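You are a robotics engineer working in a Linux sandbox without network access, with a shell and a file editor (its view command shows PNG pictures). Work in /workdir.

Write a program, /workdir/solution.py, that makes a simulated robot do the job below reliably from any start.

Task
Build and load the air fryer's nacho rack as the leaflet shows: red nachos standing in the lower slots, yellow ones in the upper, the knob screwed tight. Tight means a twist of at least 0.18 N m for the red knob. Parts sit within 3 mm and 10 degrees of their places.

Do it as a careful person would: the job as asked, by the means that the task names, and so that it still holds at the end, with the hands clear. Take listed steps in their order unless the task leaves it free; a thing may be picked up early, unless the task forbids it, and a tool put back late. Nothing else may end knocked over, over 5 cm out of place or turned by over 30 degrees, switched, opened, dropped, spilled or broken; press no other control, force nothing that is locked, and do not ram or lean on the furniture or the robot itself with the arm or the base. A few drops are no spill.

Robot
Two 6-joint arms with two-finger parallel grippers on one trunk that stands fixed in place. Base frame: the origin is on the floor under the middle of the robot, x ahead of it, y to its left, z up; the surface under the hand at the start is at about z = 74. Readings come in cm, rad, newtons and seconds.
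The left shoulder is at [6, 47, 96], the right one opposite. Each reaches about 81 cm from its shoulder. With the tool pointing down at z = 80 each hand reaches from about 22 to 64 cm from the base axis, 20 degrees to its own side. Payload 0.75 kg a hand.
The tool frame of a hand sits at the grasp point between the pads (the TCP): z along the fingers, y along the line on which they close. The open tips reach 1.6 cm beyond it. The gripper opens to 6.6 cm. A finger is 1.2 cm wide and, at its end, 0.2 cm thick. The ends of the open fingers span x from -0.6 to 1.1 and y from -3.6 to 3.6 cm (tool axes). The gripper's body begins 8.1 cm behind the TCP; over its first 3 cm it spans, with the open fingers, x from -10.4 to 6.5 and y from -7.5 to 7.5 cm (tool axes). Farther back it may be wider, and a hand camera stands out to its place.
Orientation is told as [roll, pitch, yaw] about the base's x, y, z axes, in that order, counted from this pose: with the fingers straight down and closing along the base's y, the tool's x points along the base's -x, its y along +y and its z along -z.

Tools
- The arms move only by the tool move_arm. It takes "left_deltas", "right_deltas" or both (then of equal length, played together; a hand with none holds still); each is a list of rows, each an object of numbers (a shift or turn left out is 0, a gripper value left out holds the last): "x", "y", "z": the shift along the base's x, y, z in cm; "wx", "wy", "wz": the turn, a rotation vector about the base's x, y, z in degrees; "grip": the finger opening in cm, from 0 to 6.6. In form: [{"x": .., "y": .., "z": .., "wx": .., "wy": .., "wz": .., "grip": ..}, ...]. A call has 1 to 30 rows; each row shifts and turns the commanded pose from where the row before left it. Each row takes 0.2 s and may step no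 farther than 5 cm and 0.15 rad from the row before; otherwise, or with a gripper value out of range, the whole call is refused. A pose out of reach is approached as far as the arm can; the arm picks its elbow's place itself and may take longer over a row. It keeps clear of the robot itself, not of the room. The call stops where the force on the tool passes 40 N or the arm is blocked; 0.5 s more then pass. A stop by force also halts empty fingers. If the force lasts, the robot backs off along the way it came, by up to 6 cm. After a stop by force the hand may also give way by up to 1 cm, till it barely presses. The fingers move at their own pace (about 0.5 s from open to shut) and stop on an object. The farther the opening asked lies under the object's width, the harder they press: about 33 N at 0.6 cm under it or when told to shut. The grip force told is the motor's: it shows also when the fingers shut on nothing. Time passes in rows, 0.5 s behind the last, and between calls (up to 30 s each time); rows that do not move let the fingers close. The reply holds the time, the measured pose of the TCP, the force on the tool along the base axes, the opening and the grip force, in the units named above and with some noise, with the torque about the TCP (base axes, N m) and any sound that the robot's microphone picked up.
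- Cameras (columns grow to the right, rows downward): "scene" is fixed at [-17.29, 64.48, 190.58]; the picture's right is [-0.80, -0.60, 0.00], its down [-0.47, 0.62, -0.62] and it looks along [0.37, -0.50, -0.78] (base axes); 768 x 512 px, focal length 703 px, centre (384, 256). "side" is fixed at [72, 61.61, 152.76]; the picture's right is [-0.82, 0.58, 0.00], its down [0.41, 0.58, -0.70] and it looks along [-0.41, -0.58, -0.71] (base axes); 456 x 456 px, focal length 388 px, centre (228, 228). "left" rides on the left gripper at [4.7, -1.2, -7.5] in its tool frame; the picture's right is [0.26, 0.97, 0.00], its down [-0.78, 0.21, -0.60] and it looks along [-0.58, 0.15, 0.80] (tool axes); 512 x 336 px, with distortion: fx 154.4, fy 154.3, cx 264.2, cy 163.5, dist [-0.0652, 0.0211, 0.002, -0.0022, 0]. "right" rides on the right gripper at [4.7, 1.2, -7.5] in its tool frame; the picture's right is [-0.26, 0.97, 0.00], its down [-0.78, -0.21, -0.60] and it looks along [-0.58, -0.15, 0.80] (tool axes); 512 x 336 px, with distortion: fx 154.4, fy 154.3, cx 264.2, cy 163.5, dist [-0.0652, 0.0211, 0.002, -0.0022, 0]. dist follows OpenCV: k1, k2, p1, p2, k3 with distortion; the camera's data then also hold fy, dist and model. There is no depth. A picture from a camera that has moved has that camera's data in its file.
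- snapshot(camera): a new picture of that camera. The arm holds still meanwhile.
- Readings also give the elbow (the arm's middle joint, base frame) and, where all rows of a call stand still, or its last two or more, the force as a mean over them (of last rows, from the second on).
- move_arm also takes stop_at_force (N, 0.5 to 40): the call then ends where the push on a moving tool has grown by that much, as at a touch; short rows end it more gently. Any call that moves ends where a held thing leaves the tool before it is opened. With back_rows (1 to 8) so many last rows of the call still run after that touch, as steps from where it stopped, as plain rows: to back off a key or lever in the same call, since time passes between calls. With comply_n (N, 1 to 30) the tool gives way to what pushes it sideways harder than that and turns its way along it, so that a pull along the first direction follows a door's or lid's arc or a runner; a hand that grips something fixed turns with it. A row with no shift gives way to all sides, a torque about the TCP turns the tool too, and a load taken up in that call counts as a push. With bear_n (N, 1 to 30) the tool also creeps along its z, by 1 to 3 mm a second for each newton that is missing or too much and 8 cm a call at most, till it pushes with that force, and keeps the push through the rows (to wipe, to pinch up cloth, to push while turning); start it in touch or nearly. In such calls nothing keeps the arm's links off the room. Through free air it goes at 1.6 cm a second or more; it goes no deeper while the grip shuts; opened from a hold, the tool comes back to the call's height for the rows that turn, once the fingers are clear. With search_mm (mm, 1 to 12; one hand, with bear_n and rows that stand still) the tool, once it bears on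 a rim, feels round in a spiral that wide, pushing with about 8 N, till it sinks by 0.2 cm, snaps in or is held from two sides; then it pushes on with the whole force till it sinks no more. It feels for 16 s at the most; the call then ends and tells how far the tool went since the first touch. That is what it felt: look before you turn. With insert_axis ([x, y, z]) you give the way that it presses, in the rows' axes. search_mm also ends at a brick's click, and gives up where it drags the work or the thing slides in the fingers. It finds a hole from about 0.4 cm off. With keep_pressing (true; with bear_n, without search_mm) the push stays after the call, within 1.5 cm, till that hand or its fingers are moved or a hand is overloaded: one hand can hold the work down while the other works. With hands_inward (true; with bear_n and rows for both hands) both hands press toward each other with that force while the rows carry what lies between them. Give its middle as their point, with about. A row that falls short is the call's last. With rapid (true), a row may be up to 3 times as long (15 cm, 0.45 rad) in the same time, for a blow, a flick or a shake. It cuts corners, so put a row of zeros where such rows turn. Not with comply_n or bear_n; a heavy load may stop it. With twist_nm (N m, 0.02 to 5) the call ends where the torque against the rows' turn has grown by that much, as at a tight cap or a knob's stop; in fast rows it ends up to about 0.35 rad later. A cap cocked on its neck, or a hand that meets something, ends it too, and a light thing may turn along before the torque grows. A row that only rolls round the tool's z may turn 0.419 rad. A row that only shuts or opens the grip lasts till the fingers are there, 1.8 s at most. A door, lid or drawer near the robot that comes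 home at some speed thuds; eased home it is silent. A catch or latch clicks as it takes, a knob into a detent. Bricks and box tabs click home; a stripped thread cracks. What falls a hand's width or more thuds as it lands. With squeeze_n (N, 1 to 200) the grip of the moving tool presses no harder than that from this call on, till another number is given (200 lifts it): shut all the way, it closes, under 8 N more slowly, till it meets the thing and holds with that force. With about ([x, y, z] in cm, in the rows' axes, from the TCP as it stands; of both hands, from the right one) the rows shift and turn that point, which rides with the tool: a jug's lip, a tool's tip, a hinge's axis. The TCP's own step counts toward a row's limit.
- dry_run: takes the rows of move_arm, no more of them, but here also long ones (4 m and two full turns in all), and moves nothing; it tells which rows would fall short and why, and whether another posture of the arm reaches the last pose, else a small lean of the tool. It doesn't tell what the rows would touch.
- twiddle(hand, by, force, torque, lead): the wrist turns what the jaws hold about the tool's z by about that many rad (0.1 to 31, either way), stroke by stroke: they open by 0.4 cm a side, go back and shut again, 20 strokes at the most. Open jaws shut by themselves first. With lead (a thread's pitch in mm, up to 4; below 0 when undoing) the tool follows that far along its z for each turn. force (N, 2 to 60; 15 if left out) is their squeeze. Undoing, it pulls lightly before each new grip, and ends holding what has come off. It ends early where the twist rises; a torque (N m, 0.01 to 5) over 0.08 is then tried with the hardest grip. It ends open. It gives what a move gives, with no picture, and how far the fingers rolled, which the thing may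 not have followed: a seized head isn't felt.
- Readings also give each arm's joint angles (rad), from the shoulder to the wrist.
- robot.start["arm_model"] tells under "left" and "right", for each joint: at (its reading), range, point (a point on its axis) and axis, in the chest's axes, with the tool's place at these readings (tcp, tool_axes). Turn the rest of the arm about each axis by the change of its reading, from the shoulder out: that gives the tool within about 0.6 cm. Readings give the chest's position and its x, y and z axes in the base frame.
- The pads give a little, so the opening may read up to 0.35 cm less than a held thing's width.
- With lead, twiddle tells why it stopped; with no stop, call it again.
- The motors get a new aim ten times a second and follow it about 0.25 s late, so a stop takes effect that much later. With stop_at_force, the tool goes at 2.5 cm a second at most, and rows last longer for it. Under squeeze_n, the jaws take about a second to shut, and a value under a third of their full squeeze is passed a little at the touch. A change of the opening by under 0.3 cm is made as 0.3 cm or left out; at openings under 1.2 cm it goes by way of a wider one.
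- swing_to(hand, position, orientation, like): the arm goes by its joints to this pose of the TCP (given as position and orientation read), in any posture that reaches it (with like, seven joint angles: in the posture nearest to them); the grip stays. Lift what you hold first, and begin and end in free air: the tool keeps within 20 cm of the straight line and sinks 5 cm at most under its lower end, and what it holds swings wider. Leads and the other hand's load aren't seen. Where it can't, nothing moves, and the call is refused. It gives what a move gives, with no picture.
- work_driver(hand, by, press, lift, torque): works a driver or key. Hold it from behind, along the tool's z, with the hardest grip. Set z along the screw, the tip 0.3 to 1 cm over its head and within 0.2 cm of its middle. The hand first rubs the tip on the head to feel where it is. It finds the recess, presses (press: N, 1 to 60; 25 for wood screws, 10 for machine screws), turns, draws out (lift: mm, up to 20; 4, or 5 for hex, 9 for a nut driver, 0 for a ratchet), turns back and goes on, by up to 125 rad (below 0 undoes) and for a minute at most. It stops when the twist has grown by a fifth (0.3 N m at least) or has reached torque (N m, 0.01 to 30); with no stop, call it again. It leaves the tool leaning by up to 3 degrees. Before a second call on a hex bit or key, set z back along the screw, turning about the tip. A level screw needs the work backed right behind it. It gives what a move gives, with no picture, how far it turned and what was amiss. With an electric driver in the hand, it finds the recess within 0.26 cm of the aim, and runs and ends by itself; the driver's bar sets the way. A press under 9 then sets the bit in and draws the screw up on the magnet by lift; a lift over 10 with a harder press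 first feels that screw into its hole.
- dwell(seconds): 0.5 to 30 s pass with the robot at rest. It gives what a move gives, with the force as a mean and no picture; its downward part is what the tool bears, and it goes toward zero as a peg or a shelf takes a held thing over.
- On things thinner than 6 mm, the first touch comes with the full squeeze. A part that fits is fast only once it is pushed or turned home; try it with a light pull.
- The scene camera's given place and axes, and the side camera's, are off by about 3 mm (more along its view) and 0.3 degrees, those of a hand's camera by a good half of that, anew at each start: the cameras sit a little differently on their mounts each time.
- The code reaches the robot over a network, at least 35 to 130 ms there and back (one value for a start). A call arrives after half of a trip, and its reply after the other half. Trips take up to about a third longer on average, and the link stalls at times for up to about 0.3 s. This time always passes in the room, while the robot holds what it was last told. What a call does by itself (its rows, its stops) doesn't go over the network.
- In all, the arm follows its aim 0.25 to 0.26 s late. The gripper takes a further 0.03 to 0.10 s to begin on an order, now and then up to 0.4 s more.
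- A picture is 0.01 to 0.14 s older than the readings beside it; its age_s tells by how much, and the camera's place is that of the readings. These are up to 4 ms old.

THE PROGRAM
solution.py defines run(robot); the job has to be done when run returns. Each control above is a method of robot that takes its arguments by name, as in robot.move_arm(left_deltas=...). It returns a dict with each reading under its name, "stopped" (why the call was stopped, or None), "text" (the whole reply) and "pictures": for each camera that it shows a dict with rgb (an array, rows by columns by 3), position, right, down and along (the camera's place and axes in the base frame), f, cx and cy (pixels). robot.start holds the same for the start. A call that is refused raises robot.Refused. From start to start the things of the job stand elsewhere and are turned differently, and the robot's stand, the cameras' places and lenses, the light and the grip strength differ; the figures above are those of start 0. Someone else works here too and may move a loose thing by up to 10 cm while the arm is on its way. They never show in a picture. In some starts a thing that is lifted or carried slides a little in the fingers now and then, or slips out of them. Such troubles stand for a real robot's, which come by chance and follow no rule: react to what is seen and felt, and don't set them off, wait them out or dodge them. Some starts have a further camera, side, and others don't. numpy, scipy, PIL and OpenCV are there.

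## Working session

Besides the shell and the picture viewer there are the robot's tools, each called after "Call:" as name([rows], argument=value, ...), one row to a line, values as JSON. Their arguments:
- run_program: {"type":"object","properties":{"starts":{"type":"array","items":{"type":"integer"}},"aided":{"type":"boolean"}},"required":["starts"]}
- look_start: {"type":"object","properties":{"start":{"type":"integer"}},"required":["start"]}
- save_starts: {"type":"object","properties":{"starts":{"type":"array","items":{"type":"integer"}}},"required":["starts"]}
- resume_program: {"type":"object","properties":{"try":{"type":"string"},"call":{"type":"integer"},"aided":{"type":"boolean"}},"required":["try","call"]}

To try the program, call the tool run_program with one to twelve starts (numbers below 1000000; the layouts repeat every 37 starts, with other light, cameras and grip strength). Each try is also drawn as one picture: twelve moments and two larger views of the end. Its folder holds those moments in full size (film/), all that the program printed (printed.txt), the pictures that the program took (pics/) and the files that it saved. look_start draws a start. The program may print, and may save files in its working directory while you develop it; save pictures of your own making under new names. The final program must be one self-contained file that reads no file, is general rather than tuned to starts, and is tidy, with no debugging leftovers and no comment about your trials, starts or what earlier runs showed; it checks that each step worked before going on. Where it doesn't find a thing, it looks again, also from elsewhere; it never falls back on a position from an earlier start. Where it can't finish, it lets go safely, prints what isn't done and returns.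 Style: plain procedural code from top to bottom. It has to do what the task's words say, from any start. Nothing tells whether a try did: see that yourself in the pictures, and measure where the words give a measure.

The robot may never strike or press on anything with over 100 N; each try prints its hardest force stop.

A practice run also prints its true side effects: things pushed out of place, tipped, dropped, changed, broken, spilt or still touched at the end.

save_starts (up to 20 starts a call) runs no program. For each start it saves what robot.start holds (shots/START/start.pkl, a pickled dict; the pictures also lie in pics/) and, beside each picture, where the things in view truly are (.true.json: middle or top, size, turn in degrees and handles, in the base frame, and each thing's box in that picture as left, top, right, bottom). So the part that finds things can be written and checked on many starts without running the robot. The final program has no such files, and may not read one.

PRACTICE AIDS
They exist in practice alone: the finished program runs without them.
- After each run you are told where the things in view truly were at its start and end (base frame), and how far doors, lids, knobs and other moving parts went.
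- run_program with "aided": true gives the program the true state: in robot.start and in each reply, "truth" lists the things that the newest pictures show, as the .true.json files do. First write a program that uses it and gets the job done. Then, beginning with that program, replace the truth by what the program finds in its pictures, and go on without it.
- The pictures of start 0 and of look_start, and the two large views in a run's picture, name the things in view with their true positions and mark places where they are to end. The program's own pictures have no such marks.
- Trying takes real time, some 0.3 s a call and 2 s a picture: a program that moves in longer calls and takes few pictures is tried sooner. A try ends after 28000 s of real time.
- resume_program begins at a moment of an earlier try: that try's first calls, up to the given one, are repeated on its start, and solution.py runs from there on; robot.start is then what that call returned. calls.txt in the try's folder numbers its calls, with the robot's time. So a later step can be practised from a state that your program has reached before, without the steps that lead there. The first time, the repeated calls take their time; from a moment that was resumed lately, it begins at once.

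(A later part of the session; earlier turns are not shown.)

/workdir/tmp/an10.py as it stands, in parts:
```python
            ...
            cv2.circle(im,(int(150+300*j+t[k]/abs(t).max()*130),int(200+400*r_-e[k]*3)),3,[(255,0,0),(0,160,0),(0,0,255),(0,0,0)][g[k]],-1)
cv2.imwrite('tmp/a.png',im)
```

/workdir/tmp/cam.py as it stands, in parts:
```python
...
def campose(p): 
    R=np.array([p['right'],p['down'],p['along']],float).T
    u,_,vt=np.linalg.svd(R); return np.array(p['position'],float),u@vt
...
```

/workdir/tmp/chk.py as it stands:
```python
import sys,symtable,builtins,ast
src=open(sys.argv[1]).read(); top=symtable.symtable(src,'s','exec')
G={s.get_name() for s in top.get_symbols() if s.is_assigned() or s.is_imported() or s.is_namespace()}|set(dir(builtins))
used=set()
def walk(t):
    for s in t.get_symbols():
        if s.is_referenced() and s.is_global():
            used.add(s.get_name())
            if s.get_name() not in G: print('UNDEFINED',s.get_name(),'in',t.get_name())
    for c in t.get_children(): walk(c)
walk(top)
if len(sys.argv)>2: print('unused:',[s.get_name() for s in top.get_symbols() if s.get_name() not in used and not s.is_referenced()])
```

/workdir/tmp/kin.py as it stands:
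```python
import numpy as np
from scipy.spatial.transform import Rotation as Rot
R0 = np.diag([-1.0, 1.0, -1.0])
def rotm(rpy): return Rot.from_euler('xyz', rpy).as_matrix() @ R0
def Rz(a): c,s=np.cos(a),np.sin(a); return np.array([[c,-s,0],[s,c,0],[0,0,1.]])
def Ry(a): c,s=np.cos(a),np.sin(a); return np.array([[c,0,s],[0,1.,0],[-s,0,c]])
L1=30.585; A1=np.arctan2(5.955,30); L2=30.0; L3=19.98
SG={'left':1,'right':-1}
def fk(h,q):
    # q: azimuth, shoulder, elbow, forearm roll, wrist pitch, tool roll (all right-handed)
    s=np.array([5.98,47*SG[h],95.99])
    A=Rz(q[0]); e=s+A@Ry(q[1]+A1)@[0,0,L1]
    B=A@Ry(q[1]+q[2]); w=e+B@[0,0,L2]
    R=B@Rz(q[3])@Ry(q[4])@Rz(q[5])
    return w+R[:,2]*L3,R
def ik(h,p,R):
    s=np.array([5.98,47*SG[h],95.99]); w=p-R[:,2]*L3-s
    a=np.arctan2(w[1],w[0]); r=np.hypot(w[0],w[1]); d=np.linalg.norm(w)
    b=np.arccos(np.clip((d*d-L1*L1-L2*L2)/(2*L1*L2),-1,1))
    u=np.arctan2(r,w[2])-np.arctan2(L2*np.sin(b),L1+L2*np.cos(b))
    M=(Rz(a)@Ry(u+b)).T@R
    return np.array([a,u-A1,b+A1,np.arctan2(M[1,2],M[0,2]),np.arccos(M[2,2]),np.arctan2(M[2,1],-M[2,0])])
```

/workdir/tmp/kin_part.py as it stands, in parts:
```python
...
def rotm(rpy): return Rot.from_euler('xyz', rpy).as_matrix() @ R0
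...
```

Call:
run_program(starts=[16,20])

```text
start 16: the program ran to its end; ended at 339 s after 254 calls; force stops 0; side effects: none; picture: runs/012_start16/film.png
truly, at the start (base frame, cm): black drip pan middle [62.0, 7.0, 79.1], turned -90.0 degrees; round slotted rack middle [53.3, 28.4, 75.0], turned -91.0 degrees; round slotted rack middle [53.2, -13.0, 75.0], turned -85.0 degrees; black riser middle [49.5, 2.2, 75.8], turned 97.0 degrees; red chilli nacho middle [53.8, 47.3, 77.5], turned -102.0 degrees; red chilli nacho middle [59.9, 46.0, 77.5], turned -102.0 degrees; red chilli nacho middle [62.9, 45.3, 77.5], turned -102.0 degrees; red chilli nacho middle [72.0, 43.3, 77.5], turned -102.0 degrees; red chilli nacho middle [49.8, -31.1, 77.5], turned -83.0 degrees; red chilli nacho middle [59.1, -30.0, 77.5], turned -83.0 degrees; red chilli nacho middle [62.2, -29.6, 77.5], turned -83.0 degrees; red chilli nacho middle [68.3, -28.9, 77.5], turned -83.0 degrees; yellow corn nacho middle [56.8, 46.7, 77.5], turned -102.0 degrees; yellow corn nacho middle [65.9, 44.6, 77.5], turned -102.0 degrees; yellow corn nacho middle [68.9, 44.0, 77.5], turned -102.0 degrees; yellow corn nacho middle [75.0, 42.6, 77.5], turned -102.0 degrees
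truly, at the end (base frame, cm): black drip pan middle [70.5, 2.5, 79.1], turned -86.0 degrees; round slotted rack middle [53.3, 28.4, 75.0], turned -91.0 degrees; round slotted rack middle [53.2, -13.0, 75.0], turned -85.0 degrees; black riser middle [49.5, 2.2, 75.8], turned 97.0 degrees; red chilli nacho middle [53.8, 47.3, 77.5], turned -102.0 degrees; red chilli nacho middle [59.9, 46.0, 77.5], turned -102.0 degrees; red chilli nacho middle [62.9, 45.3, 77.5], turned -102.0 degrees; red chilli nacho middle [72.0, 43.3, 77.5], turned -102.0 degrees; red chilli nacho middle [49.8, -31.1, 77.5], turned -83.0 degrees; red chilli nacho middle [59.1, -30.0, 77.5], turned -83.0 degrees; red chilli nacho middle [62.2, -29.6, 77.5], turned -83.0 degrees; red chilli nacho middle [68.3, -28.9, 77.5], turned -83.0 degrees; yellow corn nacho middle [56.8, 46.7, 77.5], turned -102.0 degrees; yellow corn nacho middle [65.9, 44.6, 77.5], turned -102.0 degrees; yellow corn nacho middle [68.9, 44.0, 77.5], turned -102.0 degrees; yellow corn nacho middle [75.0, 42.6, 77.5], turned -102.0 degrees

start 20: the program ran to its end; ended at 338 s after 254 calls; force stops 0; side effects: none; picture: runs/012_start20/film.png
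truly, at the start (base frame, cm): black drip pan middle [57.0, -3.5, 79.1], turned -88.0 degrees; round slotted rack middle [45.4, 19.4, 75.0], turned -78.0 degrees; round slotted rack middle [46.8, -23.1, 75.0], turned 179.0 degrees; black riser middle [63.6, 21.4, 75.8], turned -149.0 degrees; red chilli nacho middle [47.4, 38.2, 77.5], turned -96.0 degrees; red chilli nacho middle [53.5, 37.6, 77.5], turned -96.0 degrees; red chilli nacho middle [56.6, 37.2, 77.5], turned -96.0 degrees; red chilli nacho middle [65.8, 36.2, 77.5], turned -96.0 degrees; red chilli nacho middle [49.4, -40.8, 77.5], turned -89.0 degrees; red chilli nacho middle [58.7, -40.7, 77.5], turned -89.0 degrees; red chilli nacho middle [61.8, -40.7, 77.5], turned -89.0 degrees; red chilli nacho middle [68.0, -40.6, 77.5], turned -89.0 degrees; yellow corn nacho middle [50.4, 37.9, 77.5], turned -96.0 degrees; yellow corn nacho middle [59.7, 36.9, 77.5], turned -96.0 degrees; yellow corn nacho middle [62.8, 36.5, 77.5], turned -96.0 degrees; yellow corn nacho middle [68.9, 35.9, 77.5], turned -96.0 degrees
truly, at the end (base frame, cm): black drip pan middle [57.0, -3.5, 79.1], turned -88.0 degrees; round slotted rack middle [45.4, 19.4, 75.0], turned -78.0 degrees; round slotted rack middle [46.8, -23.1, 75.0], turned 179.0 degrees; black riser middle [63.6, 21.4, 75.8], turned -149.0 degrees; red chilli nacho middle [47.4, 38.2, 77.5], turned -96.0 degrees; red chilli nacho middle [53.5, 37.6, 77.5], turned -96.0 degrees; red chilli nacho middle [56.6, 37.2, 77.5], turned -96.0 degrees; red chilli nacho middle [65.8, 36.2, 77.5], turned -96.0 degrees; red chilli nacho middle [49.4, -40.8, 77.5], turned -89.0 degrees; red chilli nacho middle [58.7, -40.7, 77.5], turned -89.0 degrees; red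 chilli nacho middle [61.8, -40.7, 77.5], turned -89.0 degrees; red chilli nacho middle [68.0, -40.6, 77.5], turned -89.0 degrees; yellow corn nacho middle [50.4, 37.9, 77.5], turned -96.0 degrees; yellow corn nacho middle [59.7, 36.9, 77.5], turned -96.0 degrees; yellow corn nacho middle [62.8, 36.5, 77.5], turned -96.0 degrees; yellow corn nacho middle [68.9, 35.9, 77.5], turned -96.0 degrees
```

```bash
cd /workdir; cat > tmp/fr.py <<'E'
import sys; sys.path.insert(0,'tmp')
from kin import *
import pickle
from scipy.optimize import least_squares
np.set_printoptions(precision=1,suppress=True,linewidth=200)
def grav(h,q):
    p,R=fk(h,q); A=Rz(q[0]); B=A@Ry(q[1]+q[2]); z=np.array([0,0,-1.])
    e=A@Ry(q[1]+A1)@[0,0,L1]; w=e+B@[0,0,L2]; g=w+R@[-1,0,8.]
    ax=[A[:,1],A[:,1],B[:,2],(B@Rz(q[3]))[:,1]]
    t1=np.cross(0.8*e/2+0.7*(e+w)/2+0.9*g,z)@ax[0]; t2=np.cross(0.7*(w-e)/2+0.9*(g-e),z)@ax[1]
    return np.array([0,t1,t2,np.cross(.9*(g-w),z)@ax[2],np.cross(.9*(g-w),z)@ax[3],0])/10
import matplotlib; matplotlib.use('agg'); import matplotlib.pyplot as plt
fig,ax=plt.subplots(4,6,figsize=(18,10)); row=0
for run in sys.argv[1:]:
  M=pickle.load(open(f'runs/{run}/mov.pkl','rb'))
  for h in SG:
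    S=[m for m in M if m[0]==h]
    Q=np.array([ik(h,*m[2]) for m in S]); mv=Q-np.array([m[3] for m in S]); sg=np.array([m[4] for m in S]); T=np.array([grav(h,q) for q in Q])
    def lag(x): return np.array([ik(h,m[1][0]+x[:3]/10,Rot.from_rotvec(x[3:6]/1000).as_matrix()@m[1][1]) for m in S])*1000-Q*1000
    def res(x):
        c0,c1,d0,d1=x[6:].reshape(4,6)
        return np.r_[((lag(x)-(c0+c1*T+sg*(d0+d1*abs(T))))*(mv*sg>0.005)).ravel(),x[:6]/5,c1/30,d1/30]
    r=least_squares(res,np.zeros(30),loss='soft_l1',f_scale=2); x=r.x
    print(run,h,'off',x[:6]); print(x[6:].reshape(4,6)); print('res',r.fun[:len(S)*6].reshape(-1,6).std(0),'T',T.min(0),T.max(0))
    L=lag(x)
    for j in range(6): ax[row,j].scatter(T[:,j] if j in(1,2,3,4) else Q[:,j],L[:,j],c=sg[:,j],s=8); ax[row,j].grid()
    row+=1
plt.tight_layout(); plt.savefig('tmp/a.png',dpi=70)
E
python3 tmp/fr.py 012_start16 012_start20
```

```text
Traceback (most recent call last):
  File "/workdir/tmp/fr.py", line 12, in <module>
    import matplotlib; matplotlib.use('agg'); import matplotlib.pyplot as plt
    ^^^^^^^^^^^^^^^^^
ModuleNotFoundError: No module named 'matplotlib'
```

View /workdir/tmp/a.png

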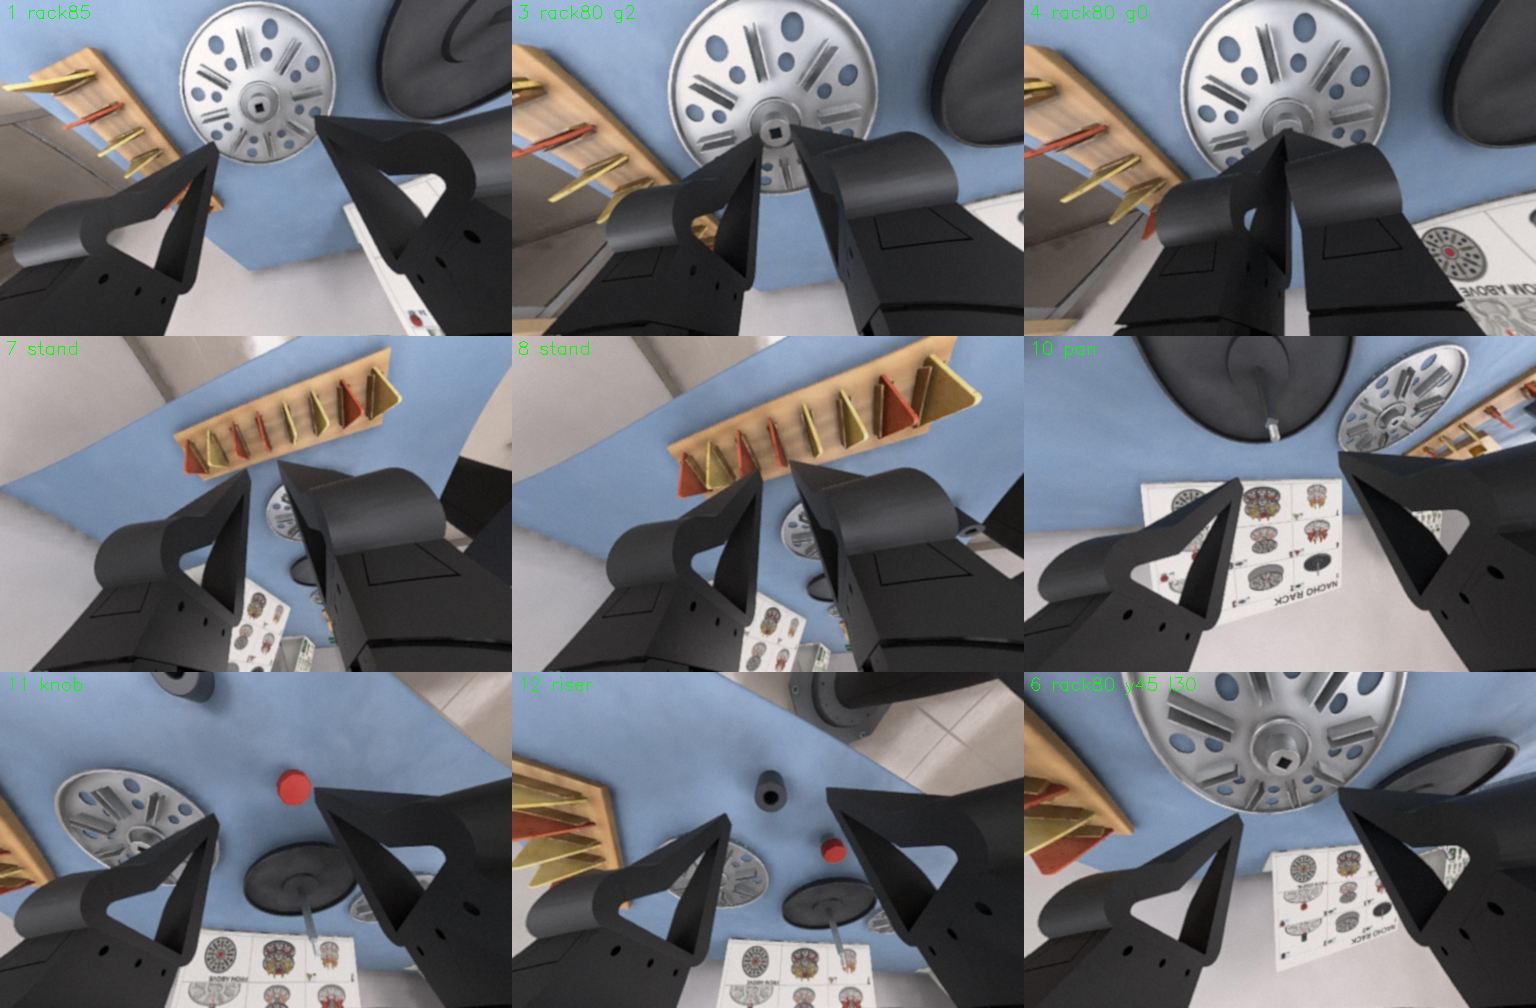

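```bash
cd /workdir
cat > tmp/plt.py <<'E'
import cv2,numpy as np
COL=[(200,0,0),(0,0,220),(0,150,0),(0,150,200),(150,0,150),(0,0,0),(150,150,0),(100,100,100)]
def panel(x,y,c=None,t='',w=250,h=170,yl=None):
    im=np.full((h,w,3),255,np.uint8); x=np.asarray(x,float); y=np.asarray(y,float); c=np.zeros(len(x),int) if c is None else np.asarray(c).astype(int)
    x0,x1=x.min(),x.max()+1e-9; y0,y1=yl or (y.min(),y.max()+1e-9)
    X=lambda v:int(8+(v-x0)/(x1-x0)*(w-16)); Y=lambda v:int(h-16-(v-y0)/(y1-y0)*(h-32))
    if y0<0<y1: cv2.line(im,(0,Y(0)),(w,Y(0)),(190,190,190))
    for a,b,k in zip(x,y,c): cv2.circle(im,(X(a),Y(b)),2,COL[k%8],-1)
    cv2.putText(im,f'{t} y {y0:.3g}..{y1:.3g}',(2,11),0,.38,(0,0,0)); cv2.putText(im,f'x {x0:.3g}..{x1:.3g}',(2,h-3),0,.38,(0,0,0)); cv2.rectangle(im,(0,0),(w-1,h-1),(0,0,0))
    return im
def grid(ims,cols,out='tmp/a.png'):
    while len(ims)%cols: ims.append(np.zeros_like(ims[0]))
    cv2.imwrite(out,np.vstack([np.hstack(ims[i:i+cols]) for i in range(0,len(ims),cols)]))
E
python3 - <<'E'
s=open('tmp/fr.py').read()
s=s.replace("import matplotlib; matplotlib.use('agg'); import matplotlib.pyplot as plt\nfig,ax=plt.subplots(4,6,figsize=(18,10)); row=0","from plt import *\nims=[]")
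s=s.replace("ax[row,j].scatter(T[:,j] if j in(1,2,3,4) else Q[:,j],L[:,j],c=sg[:,j],s=8); ax[row,j].grid()\n    row+=1","ims.append(panel(T[:,j] if j in(1,2,3,4) else Q[:,j],L[:,j],sg[:,j]>0,h+str(j)))")
s=s.replace("plt.tight_layout(); plt.savefig('tmp/a.png',dpi=70)","grid(ims,6)")
open('tmp/fr.py','w').write(s)
E
python3 tmp/fr.py 012_start16 012_start20
```

```text
012_start16 left off [  0.7   4.4  14.7 -11.5   1.7  -6.7]
[[  5.7 -37.7 243.5  -2.6   3.3  12.3]
 [ -0.    1.3 -70.   49.9  71.    0. ]
 [  2.4  12.6 -31.    3.    5.9   2.5]
 [ -0.    0.5   9.5   1.8  -2.6   0. ]]
res [ 1.8 12.9 22.4  5.4 18.3  8.3] T [ 0.   4.8  3.4 -0.1 -0.1  0. ] [0.  9.5 4.2 0.2 0.5 0. ]
012_start16 right off [-1.   3.3  2.  14.   4.9 20.7]
[[  7.4  14.3  41.4  -1.5 -14.1  -8.2]
 [ -0.   -3.6 -12.   44.1  46.8   0. ]
 [  2.6   7.7  11.6   4.6   3.5   2.6]
 [ -0.    1.8  -2.1 -22.5  -1.4   0. ]]
res [ 3.  10.3 19.2  4.  14.4  5. ] T [ 0.   6.3  3.4 -0.2 -0.1  0. ] [0.  9.5 4.2 0.1 0.5 0. ]
012_start20 left off [  2.    3.8  14.9  -8.3   4.8 -15.9]
[[   5.2  -21.7  379.2    0.1    1.6   19.8]
 [  -0.     0.4 -107.2   51.7   93.7   -0. ]
 [   2.7   16.3  -83.7    2.5    6.3    2.5]
 [   0.     0.2   22.3   -1.8   -4.1    0. ]]
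res [ 2.6 18.7 30.5  6.  24.3  8.9] T [ 0.   4.7  3.4 -0.1 -0.1  0. ] [0.  9.5 4.2 0.2 0.5 0. ]
012_start20 right off [-1.3  1.1  1.4 11.4  4.3 16. ]
[[  5.3  12.9  23.4  -1.1  -4.8  -6.5]
 [  0.   -3.9  -7.9  43.5  33.9  -0. ]
 [  1.8   4.1  -1.6   4.3   4.6   2.7]
 [  0.    2.3   2.3 -11.    6.    0. ]]
res [ 2.8  8.5 16.8  4.3 12.5  5.5] T [ 0.   6.3  3.4 -0.2 -0.1  0. ] [0.  9.5 4.2 0.1 0.5 0. ]
```

View /workdir/tmp/a.png

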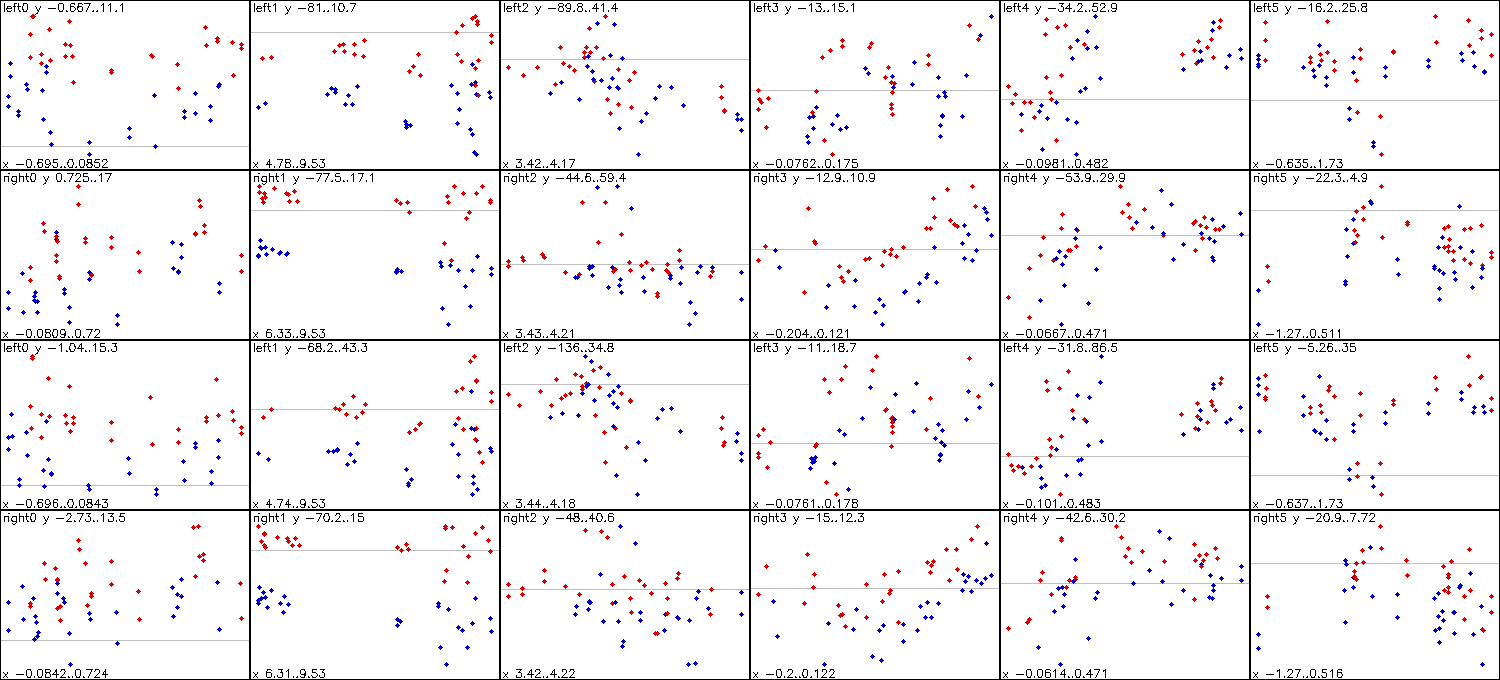

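```bash
cd /workdir; cat > tmp/fr2.py <<'E'
import sys; sys.path.insert(0,'tmp')
from kin import *
from plt import *
import pickle
ims=[]
for run in sys.argv[1:]:
  M=pickle.load(open(f'runs/{run}/mov.pkl','rb'))
  for h in SG:
    S=[m for m in M if m[0]==h]; sg=np.array([m[4] for m in S])
    W=lambda P:P[0]-P[1][:,2]*L3
    d=np.array([np.r_[(W(m[1])-W(m[2]))*10,Rot.from_matrix(m[1][1]@m[2][1].T).as_rotvec()*1000] for m in S])
    for j in range(6): ims.append(panel(np.arange(len(S)),d[:,j],sg[:,1]>0,h+' '+'x y z rx ry rz'.split()[j]))
    print([round(np.linalg.norm(W(m[1])-[6,47*SG[h],96]),1) for m in S[::2]])
grid(ims,6)
E
python3 tmp/fr2.py 012_start16 012_start20; sed -n 1,12p runs/012_start20/calls.txt | cut -c1-300
```

```text
[np.float64(58.7), np.float64(59.2), np.float64(45.9), np.float64(45.9), np.float64(44.2), np.float64(44.2), np.float64(35.8), np.float64(35.8), np.float64(58.4), np.float64(57.7), np.float64(56.6), np.float64(56.6), np.float64(57.7), np.float64(57.7), np.float64(52.8), np.float64(52.8), np.float64(59.5), np.float64(59.0), np.float64(43.7), np.float64(45.4), np.float64(46.8), np.float64(46.8), np.float64(56.9), np.float64(56.9), np.float64(59.5), np.float64(59.5), np.float64(53.2), np.float64(53.2)]
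[np.float64(58.4), np.float64(59.0), np.float64(45.9), np.float64(44.2), np.float64(44.2), np.float64(45.8), np.float64(58.1), np.float64(58.1), np.float64(58.3), np.float64(58.3), np.float64(45.0), np.float64(45.0), np.float64(58.6), np.float64(59.2), np.float64(45.8), np.float64(44.1), np.float64(45.9), np.float64(44.3), np.float64(57.4), np.float64(57.4), np.float64(51.7), np.float64(51.7), np.float64(52.6), np.float64(51.3), np.float64(44.0), np.float64(45.7), np.float64(57.2), np.float64(58.0)]
[np.float64(58.7), np.float64(59.2), np.float64(45.9), np.float64(45.9), np.float64(44.2), np.float64(44.2), np.float64(35.8), np.float64(35.8), np.float64(58.4), np.float64(57.7), np.float64(56.6), np.float64(56.6), np.float64(57.7), np.float64(57.7), np.float64(52.8), np.float64(52.8), np.float64(59.5), np.float64(59.0), np.float64(43.7), np.float64(45.4), np.float64(46.8), np.float64(46.8), np.float64(56.9), np.float64(56.9), np.float64(59.5), np.float64(59.5), np.float64(53.2), np.float64(53.2)]
[np.float64(58.4), np.float64(59.0), np.float64(45.9), np.float64(44.2), np.float64(44.2), np.float64(45.8), np.float64(58.1), np.float64(58.1), np.float64(58.3), np.float64(58.3), np.float64(45.0), np.float64(45.0), np.float64(58.6), np.float64(59.2), np.float64(45.8), np.float64(44.1), np.float64(45.9), np.float64(44.3), np.float64(57.4), np.float64(57.4), np.float64(51.7), np.float64(51.7), np.float64(52.6), np.float64(51.3), np.float64(44.0), np.float64(45.7), np.float64(57.2), np.float64(58.0)]
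1 3.8 s move_arm
2 4.8 s move_arm
3 6.3 s move_arm
4 7.1 s move_arm
5 8.9 s move_arm
6 10.3 s move_arm
7 12.3 s move_arm
8 13.1 s move_arm
9 14.6 s move_arm
10 17.2 s move_arm
11 18.2 s move_arm
12 19.8 s move_arm
```

View /workdir/tmp/a.png

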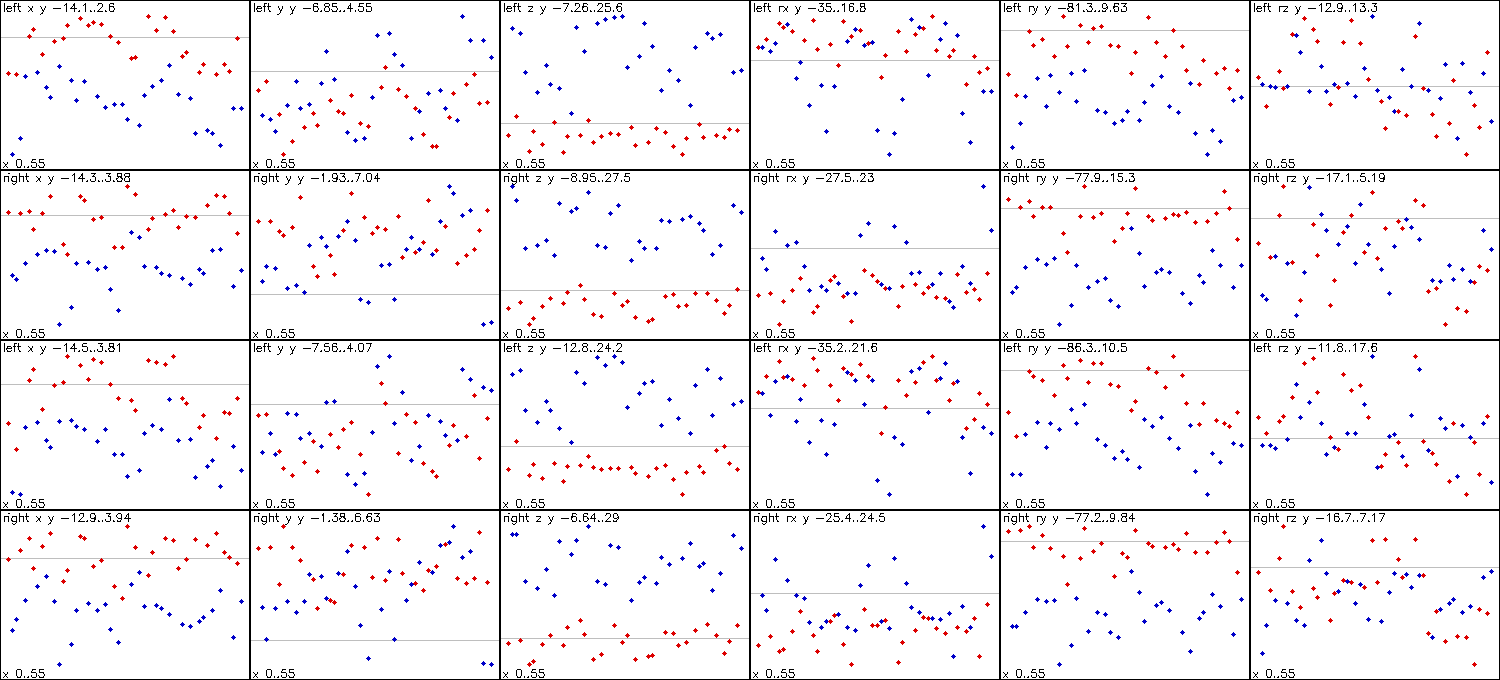

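```bash
cd /workdir; python3 tmp/an5.py; python3 - <<'E'
import sys; sys.path.insert(0,'tmp')
from rk import *
import pickle
np.set_printoptions(precision=2,suppress=True,linewidth=200)
L=pickle.load(open('runs/010_start0/log.pkl','rb'))
c,C=campose(L[0]['pic']); pr=np.array(L[0]['last']['right_position']); Rr=rotm(L[0]['last']['right_orientation']); tc=Rr.T@(c-pr); Rc=Rr.T@C
q0=None
for d in L:
    c,C=campose(d['pic']); R=C@Rc.T; q=ik('right',c-R@tc,R); qc=ik('right',*d['cmd'])
    if q0 is None: q0,qc0=q,qc
    print(d['tag'],(q-q0)*1000,(qc-qc0)*1000)
E
```

```text
008_start0 left 0 dq [-15.  10.  -7.  48.  42.   5.] cam [-0.1   0.09  0.1 ] [-6.  0. -0.] rack [-0.66  0.08  0.01 -2.33] scale 0.93 flex [0. 0. 0. 0.] res [0.028 0.036 0.038 0.176 0.137 0.096]
008_start0 left 1 dq [ -9.  52. -17.  48.  49.   2.] cam [-0.18  0.1   0.1 ] [-6.  3. -0.] rack [-0.07  0.03  0.    5.78] scale 0.64 flex [ -3.9  -3.6 -18.3  -8.5] res [0.028 0.036 0.034 0.187 0.155 0.083]
008_start0 right 0 dq [ -4.  -2.   3.  21. -29.  92.] cam [-0.01 -0.05  0.05] [-5. -4.  0.] rack [ 0.49  0.03  0.03 -0.8 ] scale 0.02 flex [0. 0. 0. 0.] res [0.021 0.025 0.02  0.08  0.119 0.064]
008_start0 right 1 dq [ -2. -15.  11.  22. -31.  92.] cam [-0.   -0.05  0.11] [-5. -5.  0.] rack [0.24 0.03 0.02 0.37] scale -0.09 flex [ 1.1 -0.  11.4  3.1] res [0.021 0.027 0.026 0.099 0.133 0.047]
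008_start3 left 0 dq [-12.   4.  -2.  40.  -2.  24.] cam [0.06 0.07 0.02] [-4.  1. -0.] rack [-0.04  0.02  0.   -2.92] scale 0.27 flex [0. 0. 0. 0.] res [0.018 0.019 0.031 0.075 0.097 0.039]
008_start3 left 1 dq [-12.  12.  -6.  40.  -2.  24.] cam [0.05 0.07 0.01] [-4.  1. -0.] rack [-0.01  0.01 -0.   -3.1 ] scale 0.08 flex [-0.7  0.3 -4.6  0.7] res [0.017 0.02  0.027 0.079 0.093 0.034]
008_start3 right 0 dq [ -6.   6.  -7.   2.  28. -13.] cam [ 0.01 -0.16 -0.17] [-2. -3.  0.] rack [ -0.22  -0.02  -0.   -12.16] scale 0.67 flex [0. 0. 0. 0.] res [0.015 0.012 0.022 0.159 0.106 0.038]
008_start3 right 1 dq [ -7.  20. -12.   1.  30. -13.] cam [ 0.   -0.16 -0.18] [-2. -3.  0.] rack [ -0.05  -0.01  -0.02 -12.96] scale 0.59 flex [-1.1 -0.9 -4.3  1.7] res [0.012 0.012 0.02  0.168 0.106 0.04 ]
still [0. 0. 0. 0. 0. 0.] [0. 0. 0. 0. 0. 0.]
still [-0.26  0.26 -0.57  0.11 -0.18 -0.1 ] [0. 0. 0. 0. 0. 0.]
still [-0.31  0.89 -1.42  0.2  -0.35 -0.04] [0. 0. 0. 0. 0. 0.]
still [-0.64  1.33 -2.67  0.14  0.25 -0.08] [0. 0. 0. 0. 0. 0.]
still [-0.78  1.66 -2.92  0.19 -0.04 -0.07] [0. 0. 0. 0. 0. 0.]
still [-0.92  2.   -3.18  0.29 -0.31 -0.15] [0. 0. 0. 0. 0. 0.]
side [-1.03  2.2  -3.57  0.3  -0.2  -0.18] [ 1.08 -0.02  0.04  0.   -0.02  1.08]
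side [-1.05  2.35 -3.46  0.36 -0.55 -0.19] [ 2.16 -0.04  0.08  0.   -0.04  2.16]
side [-0.97  2.9  -4.08  0.4  -0.5  -0.16] [ 3.24 -0.06  0.12  0.   -0.05  3.24]
side [-0.66  2.82 -3.92  0.46 -0.55 -0.12] [ 4.31 -0.08  0.15  0.   -0.07  4.31]
side [-0.46  3.14 -4.11  0.48 -0.69 -0.05] [ 5.39 -0.1   0.18  0.   -0.08  5.39]
side [ 2.62  3.19 -3.36  0.44 -1.29  1.69] [ 6.47 -0.11  0.21  0.   -0.1   6.47]
side [ 2.79  3.53 -3.58  0.57 -1.38  1.7 ] [ 5.39 -0.1   0.18  0.   -0.08  5.39]
side [ 2.99  3.69 -3.86  0.56 -1.2   1.86] [ 4.31 -0.08  0.15  0.   -0.07  4.31]
side [ 2.99  3.87 -3.8   0.56 -1.45  1.86] [ 3.24 -0.06  0.12  0.   -0.05  3.24]
side [ 1.8   4.05 -4.11  0.62 -1.26  1.59] [ 2.16 -0.04  0.08  0.   -0.04  2.16]
side [ 1.6   4.21 -3.96  0.63 -1.31  1.5 ] [ 1.08 -0.02  0.04  0.   -0.02  1.08]
side [ 1.39  4.34 -3.76  0.65 -1.46  1.44] [0. 0. 0. 0. 0. 0.]
rad [ 0.12  4.37 -3.83  0.72 -1.49 -0.07] [ 0.04  2.76 -5.15  0.    2.39  0.04]
rad [-0.58  4.57 -4.67  0.77  0.87 -0.68] [  0.07   5.53 -10.31   0.     4.78   0.07]
rad [-0.57  5.37 -9.59  0.7   1.88 -0.68] [  0.11   8.3  -15.49   0.     7.18   0.11]
rad [ -0.67   8.49 -17.82   0.49   6.81  -0.59] [  0.14  11.08 -20.68   0.     9.6    0.14]
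rad [ -0.72  10.79 -20.02   0.52   7.04  -0.57] [  0.18  13.87 -25.89   0.    12.02   0.18]
rad [ -1.56  15.24 -27.1    0.86   9.63  -0.95] [  0.21  16.67 -31.12   0.    14.45   0.21]
rad [ -1.67  15.42 -27.46   0.83   9.67  -0.94] [  0.18  13.87 -25.89   0.    12.02   0.18]
rad [ -1.69  15.71 -27.55   0.88   9.71  -0.91] [  0.14  11.08 -20.68   0.     9.6    0.14]
rad [ -1.88  15.83 -26.7    0.87   8.06  -1.  ] [  0.11   8.3  -15.49   0.     7.18   0.11]
rad [ -2.    15.85 -22.74   1.18   8.13  -1.77] [  0.07   5.53 -10.31   0.     4.78   0.07]
rad [ -1.83  15.36 -17.97   1.1    5.12  -1.37] [ 0.04  2.76 -5.15  0.    2.39  0.04]
rad [ -1.79  15.89 -12.74   1.07   4.35  -1.32] [0. 0. 0. 0. 0. 0.]
rad [-1.82 15.34 -7.31  0.77  1.22 -1.16] [-0.04 -2.75  5.13 -0.   -2.38 -0.04]
rad [-2.21 14.72 -0.18  1.19 -1.94 -1.37] [-0.07 -5.5  10.24 -0.   -4.74 -0.07]
rad [-2.06 14.95  4.89  1.43 -6.33 -1.52] [-0.11 -8.24 15.34 -0.   -7.1  -0.11]
rad [-2.32 14.37  7.64  1.06 -6.35 -1.45] [ -0.15 -10.97  20.43  -0.    -9.45  -0.15]
down [ -2.61  14.35   9.8    1.02 -10.06  -1.48] [ -0.15  -8.14  21.24  -0.   -13.1   -0.15]
down [ -2.66  13.61  11.81   1.46 -14.47  -2.22] [ -0.15  -5.3   22.03  -0.   -16.73  -0.15]
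down [ -2.62  13.27  14.16   1.52 -18.15  -2.47] [ -0.15  -2.45  22.79  -0.   -20.35  -0.15]
down [ -2.47  14.05  14.64   1.51 -22.    -2.  ] [ -0.15   0.42  23.53  -0.   -23.96  -0.15]
down [ -2.68  13.27  20.82   1.21 -28.52  -2.29] [ -0.15   3.31  24.25  -0.   -27.56  -0.15]
down [ -2.44  13.16  21.11   1.39 -32.46  -2.32] [ -0.15   6.21  24.94  -0.   -31.15  -0.15]
down [ -2.55  13.3   21.13   1.39 -33.29  -2.41] [ -0.15   9.12  25.6   -0.   -34.72  -0.15]
down [ -3.13  14.45  19.47   1.26 -34.29  -3.07] [ -0.15  12.05  26.24  -0.   -38.29  -0.15]
down [ -3.09  14.19  21.34   1.45 -41.57  -3.18] [ -0.15  14.99  26.86  -0.   -41.85  -0.15]
down [ -3.09  16.41  22.09   1.38 -46.7   -3.12] [ -0.15  17.94  27.45  -0.   -45.39  -0.15]
```

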